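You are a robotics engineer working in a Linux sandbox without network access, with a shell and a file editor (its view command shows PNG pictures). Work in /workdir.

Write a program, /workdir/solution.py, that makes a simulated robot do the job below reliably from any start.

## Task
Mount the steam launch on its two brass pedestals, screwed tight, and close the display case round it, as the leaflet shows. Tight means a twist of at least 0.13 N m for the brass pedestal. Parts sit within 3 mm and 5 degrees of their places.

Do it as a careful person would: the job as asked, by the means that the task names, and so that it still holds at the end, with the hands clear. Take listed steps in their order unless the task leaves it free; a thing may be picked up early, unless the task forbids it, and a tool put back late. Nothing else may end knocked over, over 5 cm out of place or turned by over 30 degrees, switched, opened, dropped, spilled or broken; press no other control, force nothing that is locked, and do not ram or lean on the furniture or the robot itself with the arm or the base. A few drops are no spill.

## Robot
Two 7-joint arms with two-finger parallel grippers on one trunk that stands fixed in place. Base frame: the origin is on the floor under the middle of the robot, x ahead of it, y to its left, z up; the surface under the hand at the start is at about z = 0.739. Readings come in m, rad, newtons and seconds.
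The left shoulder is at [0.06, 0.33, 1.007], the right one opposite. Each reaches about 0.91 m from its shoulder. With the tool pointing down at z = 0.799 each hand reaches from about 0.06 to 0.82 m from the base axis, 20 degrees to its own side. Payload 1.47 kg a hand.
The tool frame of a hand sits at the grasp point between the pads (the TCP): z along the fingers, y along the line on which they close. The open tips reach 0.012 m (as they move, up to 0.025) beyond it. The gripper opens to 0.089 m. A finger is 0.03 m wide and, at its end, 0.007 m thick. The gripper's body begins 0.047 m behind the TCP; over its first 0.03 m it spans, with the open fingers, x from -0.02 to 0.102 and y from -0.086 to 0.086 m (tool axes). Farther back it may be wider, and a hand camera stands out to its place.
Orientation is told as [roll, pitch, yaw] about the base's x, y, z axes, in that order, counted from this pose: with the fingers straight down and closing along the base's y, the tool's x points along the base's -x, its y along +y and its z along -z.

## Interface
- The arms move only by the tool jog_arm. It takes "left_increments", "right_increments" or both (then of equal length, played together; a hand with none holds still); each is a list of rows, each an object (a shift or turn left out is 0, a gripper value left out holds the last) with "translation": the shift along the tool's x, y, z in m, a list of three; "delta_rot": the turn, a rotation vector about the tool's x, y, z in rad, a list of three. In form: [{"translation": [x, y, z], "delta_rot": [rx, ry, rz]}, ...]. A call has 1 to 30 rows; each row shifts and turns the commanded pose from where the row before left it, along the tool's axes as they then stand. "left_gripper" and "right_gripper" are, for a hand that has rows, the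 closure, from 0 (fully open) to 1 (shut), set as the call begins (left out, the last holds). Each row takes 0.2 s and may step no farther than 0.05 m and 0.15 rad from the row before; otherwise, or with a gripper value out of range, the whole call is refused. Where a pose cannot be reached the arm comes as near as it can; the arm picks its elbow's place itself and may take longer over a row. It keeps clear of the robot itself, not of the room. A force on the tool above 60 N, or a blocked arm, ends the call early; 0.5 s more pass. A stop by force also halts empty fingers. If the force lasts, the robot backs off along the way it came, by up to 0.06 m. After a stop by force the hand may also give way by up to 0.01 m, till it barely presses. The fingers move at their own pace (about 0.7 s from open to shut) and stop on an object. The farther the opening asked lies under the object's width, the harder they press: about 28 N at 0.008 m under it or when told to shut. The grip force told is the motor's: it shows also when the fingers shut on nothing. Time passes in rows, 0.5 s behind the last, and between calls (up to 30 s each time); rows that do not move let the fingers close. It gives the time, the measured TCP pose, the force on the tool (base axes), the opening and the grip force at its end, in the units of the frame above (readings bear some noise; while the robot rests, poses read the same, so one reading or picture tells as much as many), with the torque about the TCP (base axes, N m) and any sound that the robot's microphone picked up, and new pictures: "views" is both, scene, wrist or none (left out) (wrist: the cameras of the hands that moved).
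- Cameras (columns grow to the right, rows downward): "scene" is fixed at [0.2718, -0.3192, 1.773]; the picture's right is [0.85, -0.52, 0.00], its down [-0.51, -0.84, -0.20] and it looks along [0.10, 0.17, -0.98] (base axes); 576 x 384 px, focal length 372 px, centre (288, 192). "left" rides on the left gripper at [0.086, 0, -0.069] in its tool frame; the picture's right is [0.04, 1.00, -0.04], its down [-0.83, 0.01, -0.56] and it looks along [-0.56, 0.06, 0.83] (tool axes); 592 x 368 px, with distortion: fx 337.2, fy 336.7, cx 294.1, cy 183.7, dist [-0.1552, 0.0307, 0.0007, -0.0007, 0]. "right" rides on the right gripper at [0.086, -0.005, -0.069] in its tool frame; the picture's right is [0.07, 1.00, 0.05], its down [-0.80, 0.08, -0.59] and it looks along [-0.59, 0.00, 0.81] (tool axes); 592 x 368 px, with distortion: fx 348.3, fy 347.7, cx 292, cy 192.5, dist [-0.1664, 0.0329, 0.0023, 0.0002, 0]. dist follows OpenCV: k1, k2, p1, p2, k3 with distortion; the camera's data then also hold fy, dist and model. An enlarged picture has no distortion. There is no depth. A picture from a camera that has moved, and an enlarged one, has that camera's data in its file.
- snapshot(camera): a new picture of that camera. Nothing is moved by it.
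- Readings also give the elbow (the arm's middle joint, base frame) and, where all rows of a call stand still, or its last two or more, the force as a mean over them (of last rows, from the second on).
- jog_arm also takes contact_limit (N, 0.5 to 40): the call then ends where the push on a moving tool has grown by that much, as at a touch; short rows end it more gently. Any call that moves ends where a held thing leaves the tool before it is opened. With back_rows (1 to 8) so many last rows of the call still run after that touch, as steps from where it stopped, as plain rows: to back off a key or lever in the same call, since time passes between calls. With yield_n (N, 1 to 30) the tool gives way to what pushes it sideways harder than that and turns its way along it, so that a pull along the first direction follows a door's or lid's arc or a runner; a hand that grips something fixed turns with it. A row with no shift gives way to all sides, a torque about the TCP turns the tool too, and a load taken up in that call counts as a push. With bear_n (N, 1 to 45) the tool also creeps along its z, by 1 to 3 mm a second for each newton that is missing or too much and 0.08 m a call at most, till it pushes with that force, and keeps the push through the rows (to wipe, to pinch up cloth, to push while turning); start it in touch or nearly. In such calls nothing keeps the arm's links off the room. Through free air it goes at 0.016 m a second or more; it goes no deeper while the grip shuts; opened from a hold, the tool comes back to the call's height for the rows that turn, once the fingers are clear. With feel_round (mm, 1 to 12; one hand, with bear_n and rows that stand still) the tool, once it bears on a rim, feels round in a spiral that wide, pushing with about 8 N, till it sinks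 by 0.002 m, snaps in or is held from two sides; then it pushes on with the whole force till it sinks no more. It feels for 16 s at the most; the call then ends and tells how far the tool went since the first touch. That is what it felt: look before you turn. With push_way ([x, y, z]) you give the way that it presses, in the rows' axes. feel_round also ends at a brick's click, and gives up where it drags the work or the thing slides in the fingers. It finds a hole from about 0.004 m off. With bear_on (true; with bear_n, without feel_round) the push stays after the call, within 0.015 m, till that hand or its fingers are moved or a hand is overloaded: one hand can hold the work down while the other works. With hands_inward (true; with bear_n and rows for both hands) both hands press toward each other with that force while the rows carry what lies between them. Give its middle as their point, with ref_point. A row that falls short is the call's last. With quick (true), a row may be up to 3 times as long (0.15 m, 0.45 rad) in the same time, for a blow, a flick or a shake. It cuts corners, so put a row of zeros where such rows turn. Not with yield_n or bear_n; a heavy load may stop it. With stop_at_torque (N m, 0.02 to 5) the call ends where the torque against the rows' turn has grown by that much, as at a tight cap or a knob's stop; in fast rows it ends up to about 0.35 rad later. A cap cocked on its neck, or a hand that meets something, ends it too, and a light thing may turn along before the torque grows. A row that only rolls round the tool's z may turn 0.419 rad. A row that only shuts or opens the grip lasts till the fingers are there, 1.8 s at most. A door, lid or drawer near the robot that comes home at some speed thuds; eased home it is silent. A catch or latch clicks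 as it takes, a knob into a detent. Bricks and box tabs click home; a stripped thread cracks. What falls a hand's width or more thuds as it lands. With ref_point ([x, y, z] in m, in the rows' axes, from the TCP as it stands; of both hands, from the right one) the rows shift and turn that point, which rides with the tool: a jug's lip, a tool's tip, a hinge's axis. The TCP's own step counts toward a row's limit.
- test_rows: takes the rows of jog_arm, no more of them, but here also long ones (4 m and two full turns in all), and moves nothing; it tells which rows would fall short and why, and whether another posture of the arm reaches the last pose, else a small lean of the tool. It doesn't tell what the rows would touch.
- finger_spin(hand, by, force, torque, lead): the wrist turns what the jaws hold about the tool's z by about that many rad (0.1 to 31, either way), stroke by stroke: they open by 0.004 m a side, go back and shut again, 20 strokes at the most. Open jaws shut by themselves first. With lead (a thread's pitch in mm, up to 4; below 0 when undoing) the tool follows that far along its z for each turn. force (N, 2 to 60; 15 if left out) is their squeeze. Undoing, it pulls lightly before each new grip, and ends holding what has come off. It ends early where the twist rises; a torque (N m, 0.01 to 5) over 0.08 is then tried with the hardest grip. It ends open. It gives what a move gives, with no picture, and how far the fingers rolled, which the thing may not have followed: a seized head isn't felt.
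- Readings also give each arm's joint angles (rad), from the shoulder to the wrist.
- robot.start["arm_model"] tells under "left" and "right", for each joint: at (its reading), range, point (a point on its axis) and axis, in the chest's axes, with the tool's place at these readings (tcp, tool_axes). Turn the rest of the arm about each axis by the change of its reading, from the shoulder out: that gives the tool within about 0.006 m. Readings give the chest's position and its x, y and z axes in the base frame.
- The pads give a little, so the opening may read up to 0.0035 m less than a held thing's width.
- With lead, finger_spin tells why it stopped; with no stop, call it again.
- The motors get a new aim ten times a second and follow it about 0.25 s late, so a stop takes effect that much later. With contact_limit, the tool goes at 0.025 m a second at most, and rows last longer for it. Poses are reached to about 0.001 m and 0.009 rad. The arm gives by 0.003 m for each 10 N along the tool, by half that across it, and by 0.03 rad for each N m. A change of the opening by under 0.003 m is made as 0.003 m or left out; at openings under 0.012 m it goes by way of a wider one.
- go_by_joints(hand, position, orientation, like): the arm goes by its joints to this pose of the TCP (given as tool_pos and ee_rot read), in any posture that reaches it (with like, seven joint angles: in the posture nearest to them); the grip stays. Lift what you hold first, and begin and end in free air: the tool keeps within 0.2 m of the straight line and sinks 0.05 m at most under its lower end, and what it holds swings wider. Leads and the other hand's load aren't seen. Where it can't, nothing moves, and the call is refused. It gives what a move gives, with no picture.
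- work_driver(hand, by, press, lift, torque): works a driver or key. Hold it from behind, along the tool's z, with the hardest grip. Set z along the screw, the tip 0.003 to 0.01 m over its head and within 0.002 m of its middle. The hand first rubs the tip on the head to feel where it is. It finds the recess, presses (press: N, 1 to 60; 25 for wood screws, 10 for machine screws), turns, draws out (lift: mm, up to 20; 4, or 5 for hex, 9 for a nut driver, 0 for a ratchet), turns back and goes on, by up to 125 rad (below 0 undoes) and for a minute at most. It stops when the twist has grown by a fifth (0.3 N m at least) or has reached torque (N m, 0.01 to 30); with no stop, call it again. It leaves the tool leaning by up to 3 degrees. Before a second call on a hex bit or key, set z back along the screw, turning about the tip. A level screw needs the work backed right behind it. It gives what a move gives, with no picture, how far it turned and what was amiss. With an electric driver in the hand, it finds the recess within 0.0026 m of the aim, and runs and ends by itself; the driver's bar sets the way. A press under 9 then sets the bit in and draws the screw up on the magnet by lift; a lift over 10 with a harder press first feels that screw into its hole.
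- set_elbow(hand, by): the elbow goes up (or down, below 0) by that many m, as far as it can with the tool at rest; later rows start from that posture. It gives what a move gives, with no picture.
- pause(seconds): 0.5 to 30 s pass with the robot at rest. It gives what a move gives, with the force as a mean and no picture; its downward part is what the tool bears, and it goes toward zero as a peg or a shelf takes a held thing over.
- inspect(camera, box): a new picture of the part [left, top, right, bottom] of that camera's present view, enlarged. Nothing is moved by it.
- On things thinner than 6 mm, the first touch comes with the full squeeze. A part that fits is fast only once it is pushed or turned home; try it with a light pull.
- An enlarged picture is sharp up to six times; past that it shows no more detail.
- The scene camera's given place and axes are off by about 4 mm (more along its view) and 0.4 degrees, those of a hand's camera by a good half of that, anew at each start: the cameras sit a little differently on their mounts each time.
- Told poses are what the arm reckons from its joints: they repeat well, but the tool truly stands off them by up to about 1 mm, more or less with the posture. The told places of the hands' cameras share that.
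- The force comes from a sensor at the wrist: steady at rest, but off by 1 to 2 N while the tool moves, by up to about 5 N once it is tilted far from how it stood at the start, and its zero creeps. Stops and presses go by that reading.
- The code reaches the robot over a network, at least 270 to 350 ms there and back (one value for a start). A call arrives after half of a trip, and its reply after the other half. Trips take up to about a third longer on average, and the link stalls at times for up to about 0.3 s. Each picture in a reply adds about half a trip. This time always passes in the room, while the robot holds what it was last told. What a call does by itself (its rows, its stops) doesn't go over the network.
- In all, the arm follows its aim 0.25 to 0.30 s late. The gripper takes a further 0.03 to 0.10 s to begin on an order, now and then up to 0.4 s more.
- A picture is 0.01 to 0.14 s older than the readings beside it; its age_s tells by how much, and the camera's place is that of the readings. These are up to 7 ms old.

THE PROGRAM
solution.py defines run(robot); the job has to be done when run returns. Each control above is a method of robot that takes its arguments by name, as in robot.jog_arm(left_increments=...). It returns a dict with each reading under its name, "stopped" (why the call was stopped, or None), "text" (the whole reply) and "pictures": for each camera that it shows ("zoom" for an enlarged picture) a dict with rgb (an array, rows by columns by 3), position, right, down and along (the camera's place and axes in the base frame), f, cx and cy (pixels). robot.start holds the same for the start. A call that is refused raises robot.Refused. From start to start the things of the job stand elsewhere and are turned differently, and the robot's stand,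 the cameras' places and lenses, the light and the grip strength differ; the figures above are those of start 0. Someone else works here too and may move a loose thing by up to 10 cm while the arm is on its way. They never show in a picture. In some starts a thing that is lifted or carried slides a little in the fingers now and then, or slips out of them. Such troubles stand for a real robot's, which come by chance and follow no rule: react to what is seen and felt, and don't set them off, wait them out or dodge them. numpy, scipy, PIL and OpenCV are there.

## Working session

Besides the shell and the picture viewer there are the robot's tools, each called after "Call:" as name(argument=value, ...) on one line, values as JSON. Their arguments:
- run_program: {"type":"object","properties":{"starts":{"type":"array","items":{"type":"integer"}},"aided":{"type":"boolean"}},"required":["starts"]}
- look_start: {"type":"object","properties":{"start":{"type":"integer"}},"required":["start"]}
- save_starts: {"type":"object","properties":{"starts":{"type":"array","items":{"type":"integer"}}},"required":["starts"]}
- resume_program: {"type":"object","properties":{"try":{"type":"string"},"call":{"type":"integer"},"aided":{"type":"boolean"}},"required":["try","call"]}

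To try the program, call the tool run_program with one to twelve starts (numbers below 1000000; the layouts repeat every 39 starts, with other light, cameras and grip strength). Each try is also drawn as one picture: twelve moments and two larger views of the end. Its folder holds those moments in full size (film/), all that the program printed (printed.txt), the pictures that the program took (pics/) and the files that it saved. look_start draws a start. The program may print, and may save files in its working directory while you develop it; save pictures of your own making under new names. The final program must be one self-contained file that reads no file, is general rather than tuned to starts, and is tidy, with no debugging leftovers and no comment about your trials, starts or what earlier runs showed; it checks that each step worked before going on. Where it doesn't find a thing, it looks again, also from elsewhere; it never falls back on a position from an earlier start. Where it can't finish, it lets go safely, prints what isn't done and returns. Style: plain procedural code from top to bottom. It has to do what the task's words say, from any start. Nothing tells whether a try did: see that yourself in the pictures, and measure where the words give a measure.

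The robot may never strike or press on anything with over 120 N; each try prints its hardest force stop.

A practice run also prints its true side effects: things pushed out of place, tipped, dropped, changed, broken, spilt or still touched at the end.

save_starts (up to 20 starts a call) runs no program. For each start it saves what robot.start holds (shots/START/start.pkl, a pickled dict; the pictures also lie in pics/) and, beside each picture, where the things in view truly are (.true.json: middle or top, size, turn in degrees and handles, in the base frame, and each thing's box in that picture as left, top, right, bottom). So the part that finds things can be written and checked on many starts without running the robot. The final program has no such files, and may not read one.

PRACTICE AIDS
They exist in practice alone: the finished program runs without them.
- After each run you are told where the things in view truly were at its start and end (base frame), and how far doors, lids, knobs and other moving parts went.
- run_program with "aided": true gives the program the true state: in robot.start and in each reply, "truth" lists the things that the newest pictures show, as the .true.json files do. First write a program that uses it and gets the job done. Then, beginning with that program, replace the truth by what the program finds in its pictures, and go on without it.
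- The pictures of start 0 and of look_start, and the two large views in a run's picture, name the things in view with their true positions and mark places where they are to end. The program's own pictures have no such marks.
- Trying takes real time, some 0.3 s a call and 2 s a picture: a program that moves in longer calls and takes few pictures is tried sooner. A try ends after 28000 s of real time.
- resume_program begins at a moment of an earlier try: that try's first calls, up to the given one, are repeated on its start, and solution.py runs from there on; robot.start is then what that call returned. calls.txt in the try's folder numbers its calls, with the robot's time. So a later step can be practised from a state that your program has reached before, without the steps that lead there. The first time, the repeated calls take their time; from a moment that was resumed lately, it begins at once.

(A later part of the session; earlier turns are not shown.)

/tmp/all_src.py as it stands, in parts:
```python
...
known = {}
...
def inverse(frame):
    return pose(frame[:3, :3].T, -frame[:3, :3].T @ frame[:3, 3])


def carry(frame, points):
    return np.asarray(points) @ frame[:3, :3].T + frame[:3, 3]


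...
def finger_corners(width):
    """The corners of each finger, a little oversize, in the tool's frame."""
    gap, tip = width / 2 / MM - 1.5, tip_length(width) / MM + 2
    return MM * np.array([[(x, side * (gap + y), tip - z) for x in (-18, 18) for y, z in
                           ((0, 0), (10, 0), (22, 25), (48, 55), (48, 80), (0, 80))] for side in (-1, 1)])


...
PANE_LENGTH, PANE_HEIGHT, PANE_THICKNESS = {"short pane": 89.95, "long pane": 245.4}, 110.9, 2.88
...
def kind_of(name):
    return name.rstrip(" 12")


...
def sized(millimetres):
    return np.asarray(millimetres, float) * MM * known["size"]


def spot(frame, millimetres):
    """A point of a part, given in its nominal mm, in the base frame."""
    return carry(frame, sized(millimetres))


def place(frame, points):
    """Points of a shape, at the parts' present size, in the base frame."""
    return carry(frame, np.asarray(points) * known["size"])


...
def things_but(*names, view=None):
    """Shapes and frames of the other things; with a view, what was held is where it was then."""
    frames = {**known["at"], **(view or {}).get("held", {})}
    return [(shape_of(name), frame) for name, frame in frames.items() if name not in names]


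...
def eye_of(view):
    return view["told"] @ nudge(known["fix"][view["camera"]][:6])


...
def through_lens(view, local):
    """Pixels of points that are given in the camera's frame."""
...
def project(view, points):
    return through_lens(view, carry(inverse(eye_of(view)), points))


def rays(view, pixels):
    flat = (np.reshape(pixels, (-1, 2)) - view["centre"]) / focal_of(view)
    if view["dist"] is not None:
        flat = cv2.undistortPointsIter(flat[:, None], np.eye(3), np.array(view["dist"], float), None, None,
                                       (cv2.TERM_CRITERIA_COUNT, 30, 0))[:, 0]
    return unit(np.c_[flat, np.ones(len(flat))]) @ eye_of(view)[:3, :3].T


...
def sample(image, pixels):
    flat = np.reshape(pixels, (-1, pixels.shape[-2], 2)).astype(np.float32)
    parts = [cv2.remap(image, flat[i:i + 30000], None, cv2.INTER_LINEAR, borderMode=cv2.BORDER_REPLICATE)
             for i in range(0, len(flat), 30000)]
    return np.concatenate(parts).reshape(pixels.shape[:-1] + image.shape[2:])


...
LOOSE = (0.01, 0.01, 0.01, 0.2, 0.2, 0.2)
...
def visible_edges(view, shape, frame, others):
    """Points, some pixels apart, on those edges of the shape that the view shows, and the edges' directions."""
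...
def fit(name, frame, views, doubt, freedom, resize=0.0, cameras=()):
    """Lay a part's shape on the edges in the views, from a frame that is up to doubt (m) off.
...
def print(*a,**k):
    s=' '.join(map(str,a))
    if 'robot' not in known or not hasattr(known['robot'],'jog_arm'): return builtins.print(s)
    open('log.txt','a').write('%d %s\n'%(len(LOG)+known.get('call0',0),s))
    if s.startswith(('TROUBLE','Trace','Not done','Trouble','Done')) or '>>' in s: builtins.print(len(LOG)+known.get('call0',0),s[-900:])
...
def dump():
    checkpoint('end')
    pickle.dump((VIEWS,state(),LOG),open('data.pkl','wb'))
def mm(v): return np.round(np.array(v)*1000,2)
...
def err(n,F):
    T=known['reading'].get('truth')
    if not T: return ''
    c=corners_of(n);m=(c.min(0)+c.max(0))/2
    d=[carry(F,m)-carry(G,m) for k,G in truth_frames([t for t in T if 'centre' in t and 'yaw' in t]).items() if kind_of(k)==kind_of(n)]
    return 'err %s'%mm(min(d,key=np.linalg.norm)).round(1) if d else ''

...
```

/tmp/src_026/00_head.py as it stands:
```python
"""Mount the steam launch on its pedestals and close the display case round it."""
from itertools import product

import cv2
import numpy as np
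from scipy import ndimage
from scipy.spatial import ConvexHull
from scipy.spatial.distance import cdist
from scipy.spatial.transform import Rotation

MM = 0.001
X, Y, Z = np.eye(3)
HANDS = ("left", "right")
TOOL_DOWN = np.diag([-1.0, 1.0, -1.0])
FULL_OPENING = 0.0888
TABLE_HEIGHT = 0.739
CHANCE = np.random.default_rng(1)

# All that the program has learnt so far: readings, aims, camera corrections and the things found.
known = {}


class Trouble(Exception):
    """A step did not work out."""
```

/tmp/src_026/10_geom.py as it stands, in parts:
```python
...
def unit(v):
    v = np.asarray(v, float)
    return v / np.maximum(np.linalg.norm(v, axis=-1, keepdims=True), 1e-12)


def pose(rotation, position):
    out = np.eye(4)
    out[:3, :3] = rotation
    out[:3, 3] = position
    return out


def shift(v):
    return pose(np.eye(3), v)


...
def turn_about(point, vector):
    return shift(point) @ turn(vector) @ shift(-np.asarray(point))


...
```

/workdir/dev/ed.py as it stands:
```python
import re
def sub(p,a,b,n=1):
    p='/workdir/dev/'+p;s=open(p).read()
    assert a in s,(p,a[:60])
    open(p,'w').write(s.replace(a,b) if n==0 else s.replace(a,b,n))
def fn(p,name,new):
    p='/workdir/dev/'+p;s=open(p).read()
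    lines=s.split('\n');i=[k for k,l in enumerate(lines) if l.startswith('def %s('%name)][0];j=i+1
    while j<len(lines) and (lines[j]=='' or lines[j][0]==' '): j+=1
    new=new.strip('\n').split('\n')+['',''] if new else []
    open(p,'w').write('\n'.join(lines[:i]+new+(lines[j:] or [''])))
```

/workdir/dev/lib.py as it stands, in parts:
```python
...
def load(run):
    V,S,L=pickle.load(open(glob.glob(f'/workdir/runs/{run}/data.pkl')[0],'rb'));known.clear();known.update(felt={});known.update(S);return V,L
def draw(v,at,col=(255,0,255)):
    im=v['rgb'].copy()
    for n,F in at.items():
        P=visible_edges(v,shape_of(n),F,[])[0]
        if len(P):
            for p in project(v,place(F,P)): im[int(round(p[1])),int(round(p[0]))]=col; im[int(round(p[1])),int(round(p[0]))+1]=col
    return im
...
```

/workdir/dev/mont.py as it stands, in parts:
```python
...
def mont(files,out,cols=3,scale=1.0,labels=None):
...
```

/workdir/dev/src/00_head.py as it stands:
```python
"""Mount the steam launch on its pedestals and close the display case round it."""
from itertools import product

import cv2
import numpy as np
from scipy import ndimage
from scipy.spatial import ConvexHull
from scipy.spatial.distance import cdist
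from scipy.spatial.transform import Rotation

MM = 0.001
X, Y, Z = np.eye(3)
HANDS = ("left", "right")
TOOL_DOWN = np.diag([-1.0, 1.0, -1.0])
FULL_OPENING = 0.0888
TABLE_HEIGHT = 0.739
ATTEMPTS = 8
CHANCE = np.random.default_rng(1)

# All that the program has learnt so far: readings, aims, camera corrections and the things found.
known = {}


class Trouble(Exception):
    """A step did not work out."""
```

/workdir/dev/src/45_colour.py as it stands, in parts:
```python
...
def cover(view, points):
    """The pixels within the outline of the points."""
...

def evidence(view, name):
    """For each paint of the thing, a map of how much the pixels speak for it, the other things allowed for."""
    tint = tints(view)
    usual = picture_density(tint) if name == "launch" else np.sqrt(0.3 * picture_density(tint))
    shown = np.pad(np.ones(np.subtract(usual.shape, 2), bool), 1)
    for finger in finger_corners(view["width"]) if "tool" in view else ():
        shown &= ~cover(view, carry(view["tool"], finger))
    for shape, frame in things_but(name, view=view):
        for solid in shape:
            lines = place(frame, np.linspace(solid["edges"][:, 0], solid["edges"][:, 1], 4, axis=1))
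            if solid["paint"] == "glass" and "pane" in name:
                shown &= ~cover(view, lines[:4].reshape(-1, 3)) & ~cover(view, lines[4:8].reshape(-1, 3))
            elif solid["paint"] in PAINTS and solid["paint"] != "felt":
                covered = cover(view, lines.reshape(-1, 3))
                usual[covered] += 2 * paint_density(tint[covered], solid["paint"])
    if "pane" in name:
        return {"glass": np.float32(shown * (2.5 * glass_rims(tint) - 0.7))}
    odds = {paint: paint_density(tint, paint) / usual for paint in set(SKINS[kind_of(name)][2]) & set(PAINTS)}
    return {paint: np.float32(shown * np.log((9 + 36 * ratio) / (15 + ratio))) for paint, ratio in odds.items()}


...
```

View /tmp/m.png

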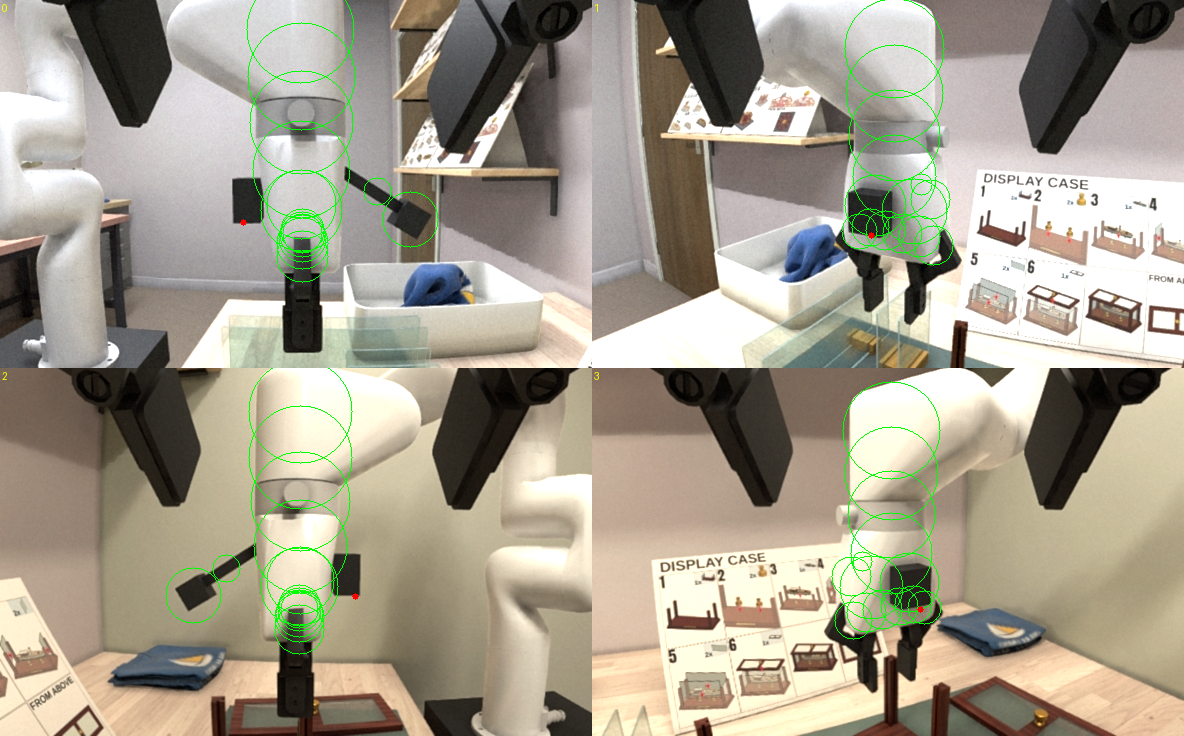

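```bash
cd /workdir/dev; ./r <<'E'
for run,a,b,h in(('028_start7',164,168,'left'),('029_start9',136,146,'left'),('029_start9',136,146,'right'),('029_start17',113,119,'left')):
    V,L=load(run);B=inverse(known['at']['board']);print(run)
    for i in range(a-1,b):
        c,x,r=L[i]
        if h+'_increments' in x:
            print(i+1,len(x[h+'_increments']),mm(carry(B,r[h+'_tool_pos'])).round(),r[h+'_ee_rot'],mm(r[h+'_grip_width']),[int(1000*np.linalg.norm(q['translation'])) for q in x[h+'_increments']])
E
./lg 029_start9 120 146
```

```text
028_start7
164 7 [-142. -101.   31.] [-0.03, -0.353, 2.431] 36.1 [3, 3, 3, 3, 3, 3, 3]
165 2 [-142. -101.   31.] [-0.03, -0.351, 2.431] 24.4 [0, 0]
166 3 [-142. -101.   61.] [-0.03, -0.351, 2.431] 24.4 [9, 9, 9]
167 12 [-146.  -93.   75.] [-0.576, 0.419, 2.81] 0.0 [12, 0, 0, 0, 0, 0, 0, 0, 0, 0, 0, 0]
168 2 [-146.  -93.   75.] [-0.576, 0.419, 2.81] 8.1 [0, 0]
029_start9
029_start9
137 11 [-251.  104.   67.] [0.023, -1.344, -0.459] 58.8 [10, 10, 10, 10, 10, 10, 10, 10, 10, 10, 0]
140 1 [-249.  104.   59.] [0.028, -1.342, -0.464] 58.8 [7]
141 11 [-249.  105.   18.] [0.026, -1.344, -0.462] 58.8 [3, 3, 3, 3, 3, 3, 3, 3, 3, 3, 3]
142 2 [-249.  105.   18.] [0.026, -1.342, -0.462] 50.4 [0, 0]
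143 4 [-250.  104.   58.] [0.018, -1.34, -0.456] 50.4 [9, 9, 9, 9]
144 5 [-250.  105.  240.] [0.018, -1.34, -0.456] 50.4 [36, 36, 36, 36, 36]
145 3 [-231.   97.  258.] [0.211, -1.29, -0.776] 62.8 [18, 9, 9]
146 2 [-231.   97.  258.] [0.213, -1.29, -0.776] 0.0 [0, 0]
029_start17
122 hunt launch 0.41 [-166. 130. 8.] 0.26
122 rough launch 0.93 [-3.38 5.94 1.43] mm [-40.1 12.9 -25.2] mrad
128 measure launch left 0.91 err [-0.5 0.5 2.8] 0.227
128 plan launch [('right', -1.0, 1.0)]
139 glance launch 0.87 [-0.24 2.53 -1.14] mm [-0. -0. -0.] mrad err [-0.2 0. 0.1]
142 grip launch right 50.4 50.43 [0.05 0.4 -0.64] mm [-2.7 -0.6 -2.2] mrad
144 FAULT launch [0.2981 0.0092 0.986 ]
145 [145] >> heard: thud, thud
146 Trouble the launch slipped out of the fingers
```

```bash
cd /workdir/dev; cp -r src /tmp/src_028; cat > src/55_glass.py <<'E'


# ---------------------------------------------------------------- finding glass by its outline

def unexplained(view, name):
    """The pixels that lie neither on the fingers nor on the edges of other things."""
    marked = np.zeros(view["rgb"].shape[:2], np.uint8)
    for shape, frame in things_but(name, view=view):
        for pixel in project(view, place(frame, visible_edges(view, shape, frame, [])[0])):
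            cv2.circle(marked, pixel.round().astype(int).tolist(), 3, 1, -1)
    return unobstructed(view) & (marked == 0)


def edge_map(view):
    """For each pixel, cosine and sine of twice the heading of the edge through it, scaled by how plain it is."""
    image = np.log(view["rgb"].astype(np.float32) + 20)
    across, down = (ndimage.gaussian_filter(image, (0.9, 0.9, 0), order) for order in ((0, 1, 0), (1, 0, 0)))
    tensor = np.stack([down ** 2 - across ** 2, -2 * across * down, down ** 2 + across ** 2], -1).sum(2)
    tensor = cv2.GaussianBlur(tensor, (0, 0), 1.3)
    return tensor[..., :2] / (tensor[..., 2:] + 3 * np.percentile(tensor[..., 2], 35))


def edge_scores(lines, views, maps, count):
    """How well each straight line, given by its two ends, lies along edges in the views."""
    total = 0
    for view, edges in zip(views, maps):
        ends = np.float32(carry(inverse(eye_of(view)), lines))
        pixels = through_lens(view, np.linspace(ends[..., 0, :], ends[..., 1, :], count + 1, axis=-2, dtype=np.float32))
        x, y = np.moveaxis(unit(np.diff(pixels, axis=-2)), -1, 0)
        found = sample(edges, (pixels[..., 1:, :] + pixels[..., :-1, :]) / 2)
        total += np.maximum(found[..., 0] * (x * x - y * y) + found[..., 1] * 2 * x * y, 0) ** 2
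    return total.mean(-1) / len(views)


def straight_edges(view, free):
    """Pairs of rays to the ends of the straight edges among the free pixels."""
    red, green, _ = np.moveaxis(np.log(cv2.GaussianBlur(view["rgb"].astype(np.float32), (0, 0), 0.8) + 20), -1, 0)
    ends = [np.zeros((1, 2, 2))]
    for image in (95 * (green - 2.95), 128 + 200 * (green - red)):
        found = cv2.createLineSegmentDetector(quant=0.35).detect(np.uint8(np.clip(image, 0, 255)))[0]
        ends += [] if found is None else [found.reshape(-1, 2, 2)]
    ends = np.concatenate(ends)
    share = sample(np.float32(free), np.linspace(ends[:, 0], ends[:, 1], 10, axis=1)).mean(1)
    longest = np.argsort(-share ** 2 * np.linalg.norm(ends[:, 1] - ends[:, 0], axis=1))[:120]
    return rays(view, ends[longest]).reshape(-1, 2, 3)


def lines_in_space(views, masks):
    """Where the straight edges of any two views meet over the table: the lines' ends."""
    sights = [(eye_of(view)[:3, 3], straight_edges(view, free)) for view, free in zip(views, masks)]
    lines = []
    for (eye, ends), (other_eye, other_ends) in permutations(sights, 2):
        normals = unit(np.cross(other_ends[:, 0], other_ends[:, 1]))
        depths = (normals @ (other_eye - eye)) / (ends @ normals.T + 1e-9)
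        points = eye + np.einsum("nem,nek->nmek", depths, ends)
        spans = other_ends[:, 1] - other_ends[:, 0]
        along = np.einsum("nmek,mk->nme", unit(points - other_eye), spans) / (np.sum(spans ** 2, 1)[:, None] + 1e-12)
        lines.append(points[(along.max(2) > -0.3) & (along.min(2) < 0.3)])
    lines = np.concatenate(lines)
    local = carry(inverse(known["at"]["board"]), lines)
    return lines[np.all((local > (-0.26, -0.5, -0.02)) & (local < (0.26, 0.5, 0.2)), (1, 2))]


def pane_outlines(name, frames):
    half, height = sized((PANE_LENGTH[kind_of(name)] / 2, PANE_HEIGHT))
    ring = np.array([(-half, 0, 0, 1), (half, 0, 0, 1), (half, 0, height, 1), (-half, 0, height, 1)])
    return np.einsum("...ij,sej->...sei", frames, np.stack([ring, np.roll(ring, -1, 0)], 1))[..., :3]


def panes_along(name, lines):
    """For each line, a frame by chance in which one of the pane's edges lies along it."""
    along = unit(lines[:, 1] - lines[:, 0])
    inward = unit(np.cross(along, CHANCE.normal(size=along.shape)))
    is_side = CHANCE.random((len(lines), 1)) < 0.4
    sides = sized((PANE_LENGTH[kind_of(name)], PANE_HEIGHT))
    length, breadth = np.where(is_side, sides[::-1], sides).T[..., None]
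    play = np.abs(length - np.linalg.norm(lines[:, 1] - lines[:, 0], axis=1, keepdims=True))
    middle = lines.mean(1) + along * play * CHANCE.uniform(-0.5, 0.5, play.shape) + inward * breadth / 2
    x, z = np.where(is_side, inward, along), np.where(is_side, along, inward)
    return poses(np.stack([x, np.cross(z, x), z], 2), middle - z * sides[1] / 2)


def flipped(frame):
    return frame @ turn_about(sized(PANE_HEIGHT / 2) * Z, np.pi * X)


def hunt_pane(name, views):
    """The few frames, in any attitude, in which the pane's outline lies best on edges that nothing else explains."""
    masks = [unexplained(view, name) for view in views]
    maps = [edge_map(view) * np.where(free, 1, 0.45).astype(np.float32)[..., None] for view, free in zip(views, masks)]
    lines = lines_in_space(views, masks)
    if not len(lines):
        return []
    lengths = np.linalg.norm(lines[:, 1] - lines[:, 0], axis=1)
    lines = lines[np.argsort(-edge_scores(lines, views, maps, 12) * np.minimum(lengths, 0.07) ** 0.4)[:200]]
    frames = panes_along(name, np.repeat(lines, 200, 0)).reshape(-1, 40, 4, 4)
    half, middle = sized(PANE_LENGTH[kind_of(name)] / 2), shift(sized(PANE_HEIGHT / 2) * Z)
    stride = 0.004 / np.array([1, 1, 1, 0.06, half, half])
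    for count, kept, brood in ((4, 300, 40), (5, 150, 60), (6, 80, 60), (8, 50, 60), (10, 30, 60), (12, 20, 60),
                               (16, 12, 60), (20, 5, 1)):
        scores = edge_scores(pane_outlines(name, frames), views, maps, count)
        scores = np.mean(np.sqrt(scores), -1)
        best = frames[np.arange(len(frames)), scores.argmax(1)][np.argsort(-scores.max(1))]
        marks = np.c_[(best @ middle)[:, :3, 3], 0.03 * np.abs(best[:, :3, 0])]
        best = best[~np.tril(cdist(marks, marks) < 0.004, -1).any(1)][:kept]
        steps = CHANCE.normal(size=(len(best), brood, 6)) * stride * np.linspace(0, 1, brood)[:, None]
        steps = steps.reshape(-1, 6)
        steps = poses(Rotation.from_rotvec(steps[:, 3:]).as_matrix(), steps[:, :3]).reshape(-1, brood, 4, 4)
        frames, stride = best[:, None] @ middle @ steps @ inverse(middle), 0.8 * stride
    known["scores"] = np.sort(-scores.max(1))[:5]  # DEV
    return [frame if frame[2, 2] > 0 else flipped(frame) for frame in best]
E
python3 - <<'E'
from ed import *
sub('src/00_head.py','import product','import permutations, product')
sub('src/10_geom.py','''def pose(rotation, position):
    out = np.eye(4)
    out[:3, :3] = rotation
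    out[:3, 3] = position
    return out
''','''def pose(rotation, position):
    out = np.zeros(np.shape(position)[:-1] + (4, 4))
    out[..., :3, :3], out[..., :3, 3], out[..., 3, 3] = rotation, position, 1
    return out
''')
sub('src/55_glass.py','poses(','pose(',0)
sub('src/45_colour.py','''    shown = np.pad(np.ones(np.subtract(usual.shape, 2), bool), 1)
    for finger in finger_corners(view["width"]) if "tool" in view else ():
        shown &= ~cover(view, carry(view["tool"], finger))
''','''    shown = unobstructed(view)
''')
sub('src/45_colour.py','''def evidence(''','''def unobstructed(view):
    shown = np.pad(np.ones(np.subtract(view["rgb"].shape[:2], 2), bool), 1)
    for finger in finger_corners(view["width"]):
        shown &= ~cover(view, carry(view["tool"], finger))
    return shown


def evidence(''')
sub('src/55_glass.py','''    maps = [edge_map(view) * np.where(free, 1, 0.45).astype(np.float32)[..., None] for view, free in zip(views, masks)]''',
'''    maps = [edge_map(view) * np.float32(0.55 * free + 0.45 * unobstructed(view))[..., None]
            for view, free in zip(views, masks)]''')
E
cat > t9.py <<'E'
exec(open('/workdir/dev/lib.py').read())
ims=[];out={}
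for s in (0,3,6,9,13,16,17,20):
    V,L=load('029_start%d'%s);found={}
    for n,F,i0,T in known['drops']:
        if 'pane' not in n: continue
        vs=V[i0:i0+4];known['at']=dict(vs[0]['at'],**found);known['reading']['truth']=T
        t=time.time();c=hunt_pane(n,vs);t1=time.time()-t
        f=[fit(n,x,vs,.0015,LOOSE) for x in c];b=max(f,key=lambda x:x[1]);found[n]=b[0]
        print(s,n,round(t1,1),-known['scores'].round(2),[round(float(x[1]),2) for x in f],err(n,b[0]),'tilt',np.degrees(np.arccos(abs(b[0][2,1]))).round())
        ims.append(draw(vs[1],{n:b[0]})[::-1,::-1]);out[s,n]=dict(known['at'],**found)
mont(ims,'/tmp/m.png',4,.7);pickle.dump(out,open('/workdir/dev/drops.pkl','wb'))
E
python3 t9.py
```

```text
0 short pane 2 1.4 [0.83 0.83 0.83 0.83 0.83] [0.58, 0.59, 0.51, 0.5, 0.59] err [-353.6 -118.3  -78.8] tilt 54.0
0 long pane 1 1.3 [0.74 0.72 0.72 0.72 0.72] [0.81, 0.55, 0.58, 0.52, 0.53] err [0.5 0.2 0.6] tilt 90.0
3 short pane 2 1.3 [0.71 0.71 0.7  0.7  0.7 ] [0.47, 0.33, 0.36, 0.3, 0.4] err [-269.3  -41.9 -124.1] tilt 57.0
3 long pane 1 1.3 [0.65 0.63 0.63 0.63 0.62] [0.77, 0.61, 0.68, 0.6, 0.7] err [ 160.8   54.9 -119.9] tilt 51.0
6 short pane 1 1.4 [0.71 0.71 0.7  0.7  0.7 ] [0.55, 0.59, 0.54, 0.61, 0.58] err [-264.6  114.7 -118.6] tilt 56.0
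6 long pane 1 1.3 [0.59 0.59 0.59 0.59 0.59] [0.62, 0.89, 0.57, 0.72, 0.62] err [-262.6 -211.7 -116.2] tilt 76.0
9 short pane 2 1.3 [0.79 0.78 0.78 0.78 0.78] [0.65, 0.69, 0.66, 0.65, 0.65] err [258.2 -85.8  10.2] tilt 47.0
9 long pane 2 1.3 [0.66 0.65 0.65 0.65 0.65] [0.89, 0.51, 0.58, 0.54, 0.6] err [-0.8  0.9 -0.6] tilt 67.0
13 short pane 2 1.3 [0.69 0.68 0.67 0.67 0.67] [0.83, 0.77, 0.87, 0.83, 0.83] err [ 62.6 209.4  36.4] tilt 46.0
13 long pane 1 1.3 [0.67 0.67 0.66 0.66 0.66] [0.7, 0.68, 0.69, 0.7, 0.67] err [-254.2 -325.2  -94.8] tilt 48.0
16 short pane 2 1.3 [0.8  0.7  0.7  0.7  0.69] [0.96, 0.85, 0.7, 0.77, 0.75] err [-1.   0.   0.7] tilt 8.0
16 long pane 1 1.3 [0.68 0.63 0.63 0.63 0.62] [0.89, 0.39, 0.67, 0.58, 0.53] err [0.2 0.6 0.5] tilt 31.0
17 short pane 1 1.2 [0.72 0.72 0.72 0.71 0.71] [0.54, 0.67, 0.6, 0.63, 0.75] err [ 34.4 223.2 -24. ] tilt 49.0
17 long pane 2 1.2 [0.67 0.66 0.66 0.65 0.65] [0.91, 0.68, 0.67, 0.96, 0.65] err [   2.3   11.1 -183.2] tilt 79.0
20 short pane 2 1.2 [0.71 0.69 0.69 0.68 0.68] [0.78, 0.77, 0.79, 0.59, 0.61] err [-74.9  -9.9  17.6] tilt 80.0
20 long pane 1 1.3 [0.74 0.7  0.69 0.68 0.67] [0.97, 0.69, 0.66, 0.64, 0.0] err [-0.3  0.7  2.3] tilt 43.0
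```

```bash
cd /workdir/dev; ./r <<'E'
ims=[]
def em2(view):
    image = np.log(view["rgb"].astype(np.float32) + 20)
    image = image @ np.float32([[.33,.33,.33],[1,-1,0],[.0,.5,-.5]]).T*np.float32([1,2,2])
    across, down = (ndimage.gaussian_filter(image, (1, 1, 0), order) for order in ((0, 1, 0), (1, 0, 0)))
    tensor = np.stack([down ** 2 - across ** 2, -2 * across * down, down ** 2 + across ** 2], -1)
    nz=np.percentile(tensor[...,2].reshape(-1,3),35,0);print(nz)
    loc=np.stack([np.exp(cv2.GaussianBlur(np.log(cv2.GaussianBlur(tensor[:,:,c,2],(0,0),1.3)+.5*nz[c]),(0,0),8)) for c in range(3)],-1)
    tensor=(tensor/loc[...,None]).sum(2)
    tensor = cv2.GaussianBlur(tensor, (0, 0), 1.3)
    return tensor[..., :2] / (tensor[..., 2:] + 5)
for s,k in((0,0),(9,0),(13,0),(3,1)):
    V,L=load('029_start%d'%s);n,F,i0,T=known['drops'][k];v=V[i0+1];known['at']=v['at']
    m=np.linalg.norm(edge_map(v),axis=2);fr=unexplained(v,n)
    ims+=[v['rgb'][::-1,::-1]]+[np.uint8(np.stack([m,m*fr,m*fr],-1)*255)[::-1,::-1] for m in (m,np.linalg.norm(em2(v),axis=2))]
mont(ims,'/tmp/m.png',3,.85)
E
```

```text
[0. 0. 0.]
[0. 0. 0.]
[0.0001 0.0001 0.    ]
[0. 0. 0.]
```

View /tmp/m.png

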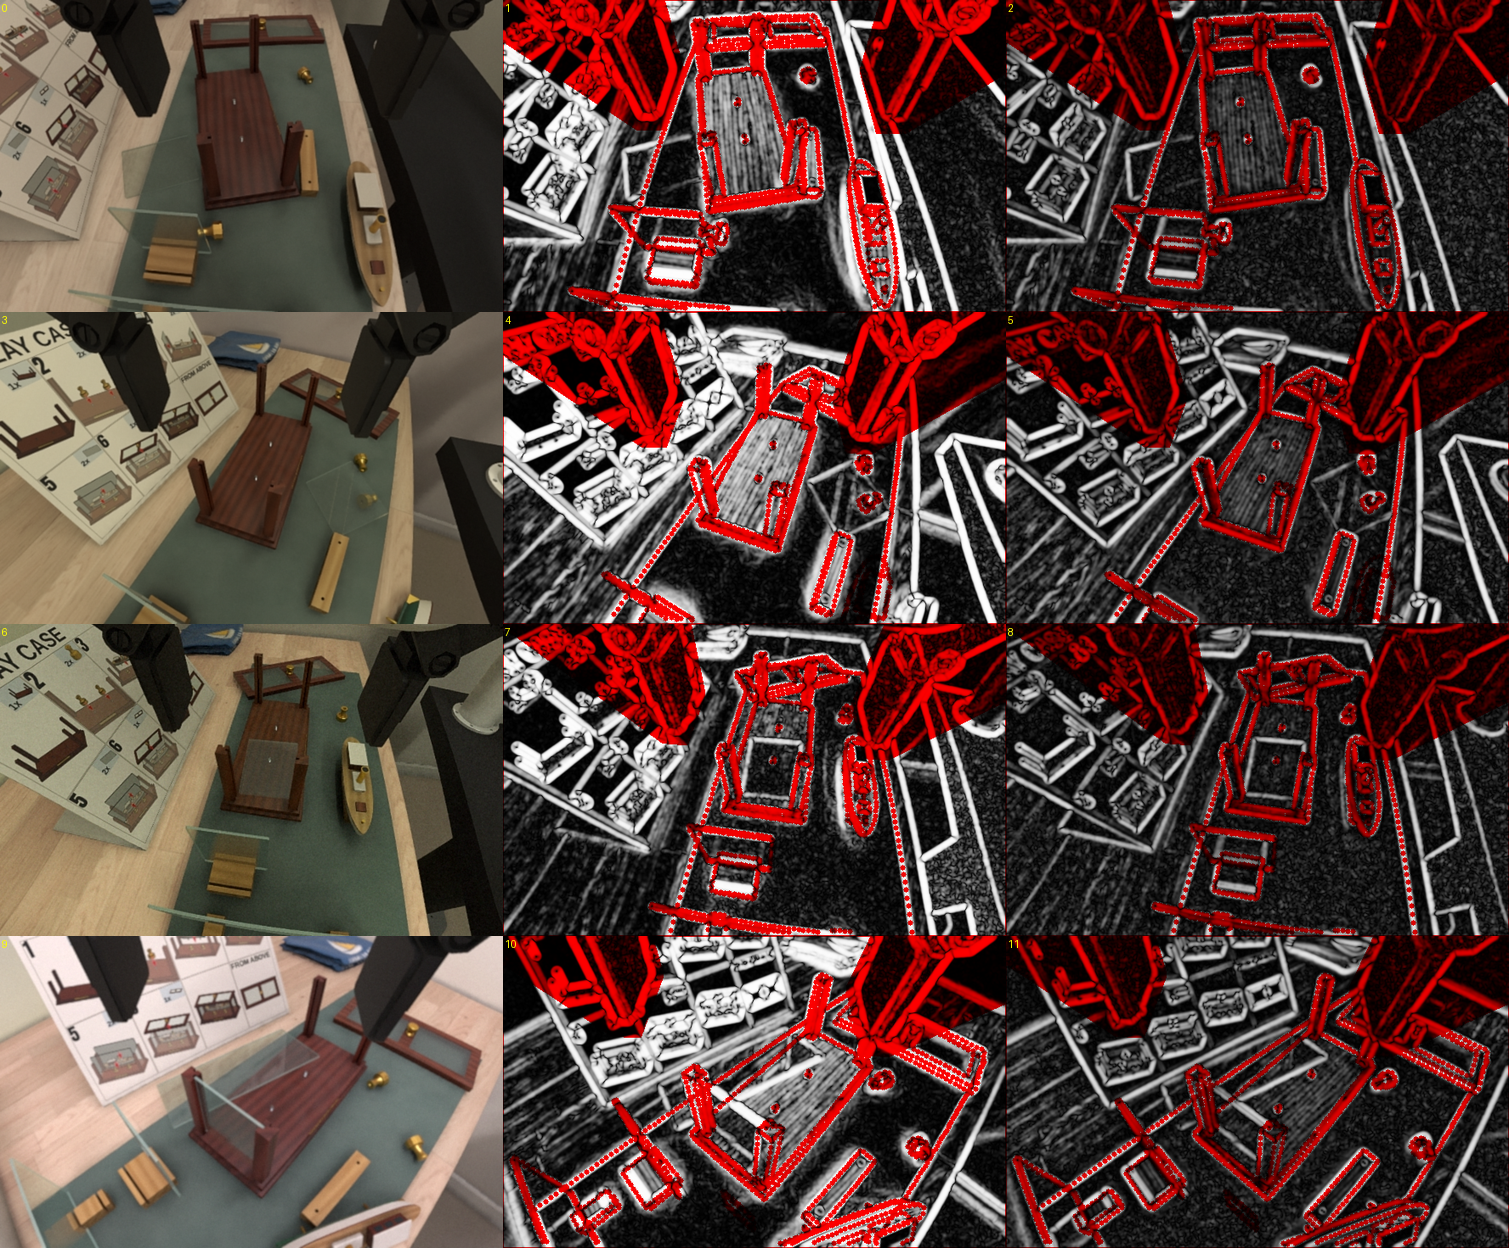

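```bash
cd /workdir/dev; python3 - <<'E'
from ed import *
p='src/55_glass.py'
fn(p,'unexplained','''
def unexplained(view, name):
    """How much each pixel counts: not at all on the fingers or on other things' edges, and less beyond the board."""
    marked = np.zeros(view["rgb"].shape[:2], np.uint8)
    for shape, frame in things_but(name, view=view):
        points, directions = visible_edges(view, shape, frame, [])[:2]
        dashes = project(view, place(frame, np.stack([points - 0.004 * directions, points + 0.004 * directions], 1)))
        cv2.polylines(marked, dashes.round().astype(np.int32), False, 1, 4)
    rim = np.linspace([(-170, y, 0) for y in range(-400, 401, 40)], [(200, y, 0) for y in range(-400, 401, 40)], 10)
    over_board = cover(view, spot(known["at"]["board"], rim.reshape(-1, 3)))
    return np.float32(unobstructed(view) * (marked == 0) * (0.4 + 0.6 * over_board))
''')
fn(p,'edge_map','''
def edge_map(view, name):
    """For each pixel: cosine and sine of twice its edge's heading, scaled by how it stands out, and how it counts."""
    image = np.log(view["rgb"].astype(np.float32) + 20) @ np.float32([(1, 1, 0), (1, -1, 1), (1, 0, -1)])
    across, down = (ndimage.gaussian_filter(image, (1, 1, 0), order) for order in ((0, 1, 0), (1, 0, 0)))
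    tensor = [cv2.GaussianBlur(part, (0, 0), 1.3)
              for part in (down ** 2 - across ** 2, -2 * across * down, down ** 2 + across ** 2)]
    around = np.exp(cv2.GaussianBlur(np.log(tensor[2] + 0.3 * np.median(tensor[2], (0, 1)) + 1e-9), (0, 0), 8))
    cosine, sine, energy = (np.sum(part / around, 2) for part in tensor)
    return np.stack([cosine / (energy + 5), sine / (energy + 5), unexplained(view, name)], 2)
''')
fn(p,'edge_scores','''
def edge_scores(lines, views, maps, count):
    """How well each straight line, given by its two ends, lies along edges in the views."""
    total = 0
    for view, edges in zip(views, maps):
        first, last = np.moveaxis(carry(inverse(eye_of(view)), lines), -2, 0)
        pixels = through_lens(view, np.linspace(first, last, count + 1, axis=-2, dtype=np.float32))
        x, y = np.moveaxis(unit(np.diff(pixels, axis=-2)), -1, 0)
        cosine, sine, counts = np.moveaxis(sample(edges, (pixels[..., 1:, :] + pixels[..., :-1, :]) / 2), -1, 0)
        total += counts * np.clip(4 * (cosine * (x * x - y * y) + sine * 2 * x * y) - 1.3, -0.5, 1)
    return total.mean(-1) / len(views)
''')
sub(p,'''    masks = [unexplained(view, name) for view in views]
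    maps = [edge_map(view) * np.float32(0.55 * free + 0.45 * unobstructed(view))[..., None]
            for view, free in zip(views, masks)]
    lines = lines_in_space(views, masks)
''','''    maps = [edge_map(view, name) for view in views]
    lines = lines_in_space(views, [edges[..., 2] for edges in maps])
''')
sub(p,'''        scores = edge_scores(pane_outlines(name, frames), views, maps, count)
        scores = np.mean(np.sqrt(scores), -1)
''','''        outlines = pane_outlines(name, frames)
        scores = np.mean(edge_scores(outlines, views, maps, count) + over_table(outlines) - 1, -1)
''')
sub(p,'''    lines = np.concatenate(lines)
    local = carry(inverse(known["at"]["board"]), lines)
    return lines[np.all((local > (-0.26, -0.5, -0.02)) & (local < (0.26, 0.5, 0.2)), (1, 2))]
''','''    lines = np.concatenate(lines)
    return lines[over_table(lines)]
''')
sub(p,'def lines_in_space','''def over_table(lines):
    local = carry(inverse(known["at"]["board"]), lines)
    return np.all((local > (-0.26, -0.5, -0.016)) & (local < (0.3, 0.5, 0.2)), (-1, -2))


def lines_in_space''')
E
python3 t9.py
```

```text
0 short pane 2 1.6 [0.15 0.14 0.14 0.12 0.12] [0.38, 0.44, 0.45, 0.55, 0.42] err [ 66.1 -82.1  -9.8] tilt 10.0
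0 long pane 1 1.6 [0.45 0.41 0.38 0.33 0.32] [0.81, 0.81, 0.73, 0.73, 0.7] err [0.5 0.3 0.6] tilt 90.0
3 short pane 2 1.5 [0.38 0.37 0.37 0.36 0.36] [0.54, 0.5, 0.5, 0.49, 0.47] err [ 188.4 -177.2  -39.1] tilt 53.0
3 long pane 1 1.6 [0.5  0.4  0.32 0.19 0.17] [0.9, 0.9, 0.9, 0.88, 0.64] err [-0.5 -0.3  2.6] tilt 14.0
6 short pane 1 1.5 [0.34 0.33 0.32 0.32 0.31] [0.7, 0.71, 0.68, 0.66, 0.7] err [ 160.6 -134.5  -49.7] tilt 63.0
6 long pane 1 1.5 [0.17 0.16 0.13 0.12 0.12] [0.66, 0.67, 0.52, 0.68, 0.63] err [ 119.1 -376.   -15. ] tilt 48.0
9 short pane 2 1.6 [0.39 0.38 0.38 0.36 0.35] [0.63, 0.61, 0.66, 0.62, 0.55] err [257.2 -94.7   8.5] tilt 47.0
9 long pane 2 1.5 [0.42 0.38 0.34 0.31 0.25] [0.89, 0.9, 0.89, 0.77, 0.9] err [-0.8  0.8 -1.3] tilt 67.0
13 short pane 2 1.5 [0.62 0.57 0.42 0.34 0.33] [0.96, 0.96, 0.96, 0.97, 0.97] err [1.1 0.5 3.1] tilt 7.0
13 long pane 1 1.5 [0.08 0.06 0.06 0.05 0.05] [0.69, 0.88, 0.63, 0.47, 0.43] err [0.6 0.6 1.9] tilt 42.0
16 short pane 2 1.7 [0.78 0.47 0.45 0.45 0.45] [0.97, 0.97, 0.64, 0.6, 0.63] err [-1.  -0.   0.8] tilt 7.0
16 long pane 1 1.6 [0.36 0.34 0.31 0.3  0.29] [0.77, 0.89, 0.74, 0.68, 0.45] err [0.2 0.6 0.5] tilt 31.0
17 short pane 1 1.5 [0.25 0.23 0.23 0.2  0.19] [0.88, 0.53, 0.69, 0.68, 0.66] err [ 0.9  0.6 -0.1] tilt 88.0
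17 long pane 2 1.5 [0.3  0.22 0.21 0.21 0.21] [0.91, 0.84, 0.8, 0.8, 0.74] err [-0.3  0.3 -0.1] tilt 90.0
20 short pane 2 1.5 [0.4  0.34 0.33 0.33 0.33] [0.79, 0.68, 0.78, 0.79, 0.65] err [-75.   -9.9  17.6] tilt 80.0
20 long pane 1 1.5 [0.5  0.3  0.29 0.28 0.21] [0.96, 0.75, 0.97, 0.97, 0.47] err [-0.4  0.7  2.4] tilt 43.0
```

```bash
cd /workdir/dev; python3 - <<'E'
from ed import *
p='src/55_glass.py'
fn(p,'over_table','''
def within_search(lines, near):
    local = lines - (*near[:2], known["at"]["board"][2, 3])
    return np.all((np.linalg.norm(local, axis=-1) < 0.27) & (local[..., 2] > -0.016), -1)
''')
sub(p,'def lines_in_space(views, masks)','def lines_in_space(views, masks, near)')
sub(p,'lines[over_table(lines)]','lines[within_search(lines, near)]')
sub(p,'def hunt_pane(name, views)','def hunt_pane(name, views, near)')
sub(p,'for edges in maps])','for edges in maps], near)')
sub(p,'''    lines = lines[np.argsort(-edge_scores(lines, views, maps, 12) * np.minimum(lengths, 0.07) ** 0.4)[:200]]''',
'''    scores = edge_scores(lines, views, maps, 12) * np.minimum(lengths, 0.07) ** 0.4
    lines = lines[np.argsort(-scores * nearness(lines.mean(1), near))[:300]]''')
sub(p,'''over_table(outlines) - 1, -1)''','''within_search(outlines, near) - 1, -1)
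        scores *= nearness((frames @ middle)[..., :3, 3], near)''')
sub(p,'def lines_in_space','''def nearness(points, near):
    return 1 / (1 + (np.linalg.norm((points - near)[..., :2], axis=-1) / 0.16) ** 4)


def lines_in_space''')
sub('t9.py','hunt_pane(n,vs)','hunt_pane(n,vs,mid(n,F))')
sub('t9.py',"'tilt',","'from',mm(mid(n,b[0])-mid(n,F))[:2].round(),'tilt',")
E
python3 t9.py
```

```text
0 short pane 2 1.9 [0.08 0.07 0.06 0.05 0.05] [0.46, 0.54, 0.4, 0.65, 0.71] err [ 24.5 -22.1 -52.6] from [119.  62.] tilt 9.0
0 long pane 1 1.9 [0.44 0.38 0.36 0.34 0.32] [0.81, 0.73, 0.72, 0.69, 0.69] err [0.5 0.3 0.6] from [ 1. -2.] tilt 90.0
3 short pane 2 1.7 [0.21 0.17 0.16 0.16 0.15] [0.74, 0.66, 0.6, 0.74, 0.78] err [3.  7.8 0.3] from [4. 8.] tilt 83.0
3 long pane 1 1.7 [0.42 0.23 0.22 0.19 0.18] [0.91, 0.87, 0.9, 0.64, 0.4] err [-0.5 -0.3  2.7] from [ 95. -45.] tilt 14.0
6 short pane 1 1.7 [0.15 0.13 0.13 0.13 0.12] [0.81, 0.68, 0.85, 0.55, 0.67] err [-4.9  4.9 -0.6] from [-4.  6.] tilt 84.0
6 long pane 1 1.8 [0.06 0.04 0.04 0.04 0.02] [0.54, 0.71, 0.71, 0.52, 0.47] err [-56.1  -9.7  -7.1] from [-15.  59.] tilt 73.0
9 short pane 2 1.8 [0.17 0.16 0.16 0.16 0.15] [0.66, 0.57, 0.64, 0.64, 0.58] err [257.6 -81.2  14.9] from [  97. -143.] tilt 49.0
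9 long pane 2 1.7 [0.36 0.33 0.26 0.25 0.25] [0.9, 0.89, 0.41, 0.29, 0.34] err [-0.8  0.8 -0.7] from [ 27. 103.] tilt 67.0
13 short pane 2 1.7 [0.6  0.41 0.41 0.41 0.37] [0.96, 0.96, 0.97, 0.97, 0.96] err [1.2 0.5 3.1] from [  3. -66.] tilt 7.0
13 long pane 1 1.7 [0.06 0.03 0.02 0.01 0.01] [0.89, 0.68, 0.65, 0.63, 0.64] err [0.6 0.6 1.9] from [-13.  64.] tilt 42.0
16 short pane 2 1.8 [0.77 0.59 0.51 0.41 0.41] [0.97, 0.96, 0.96, 0.68, 0.97] err [-1.  -0.   0.8] from [  0. -44.] tilt 7.0
16 long pane 1 1.7 [0.31 0.18 0.17 0.17 0.15] [0.89, 0.49, 0.47, 0.49, 0.46] err [0.2 0.6 0.5] from [-80.  14.] tilt 31.0
17 short pane 1 1.8 [0.24 0.18 0.16 0.16 0.15] [0.86, 0.66, 0.88, 0.62, 0.62] err [ 0.7  0.6 -0.2] from [14. 83.] tilt 88.0
17 long pane 2 1.8 [0.3  0.22 0.2  0.2  0.19] [0.91, 0.84, 0.79, 0.74, 0.8] err [-0.3  0.3 -0.1] from [ 3. 63.] tilt 90.0
20 short pane 2 1.9 [0.27 0.24 0.23 0.23 0.22] [0.79, 0.79, 0.65, 0.69, 0.67] err [-74.8  -9.9  17.6] from [-37. 128.] tilt 80.0
20 long pane 1 1.7 [0.5  0.3  0.29 0.29 0.29] [0.97, 0.74, 0.44, 0.37, 0.43] err [-0.3  0.7  2.3] from [-23.  40.] tilt 43.0
```

```bash
cd /workdir/dev; ./r <<'E'
ims=[];D=pickle.load(open('drops.pkl','rb'))
for s,k in((0,0),(6,1),(20,0)):
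    V,L=load('029_start%d'%s);n,F,i0,T=known['drops'][k]
    ims+=[draw(v,{n:D[s,n][n]})[::-1,::-1][30:340,100:500] for v in V[i0:i0+4]]
mont(ims,'/tmp/m.png',4,1)
E
```

```text
(no output)
```

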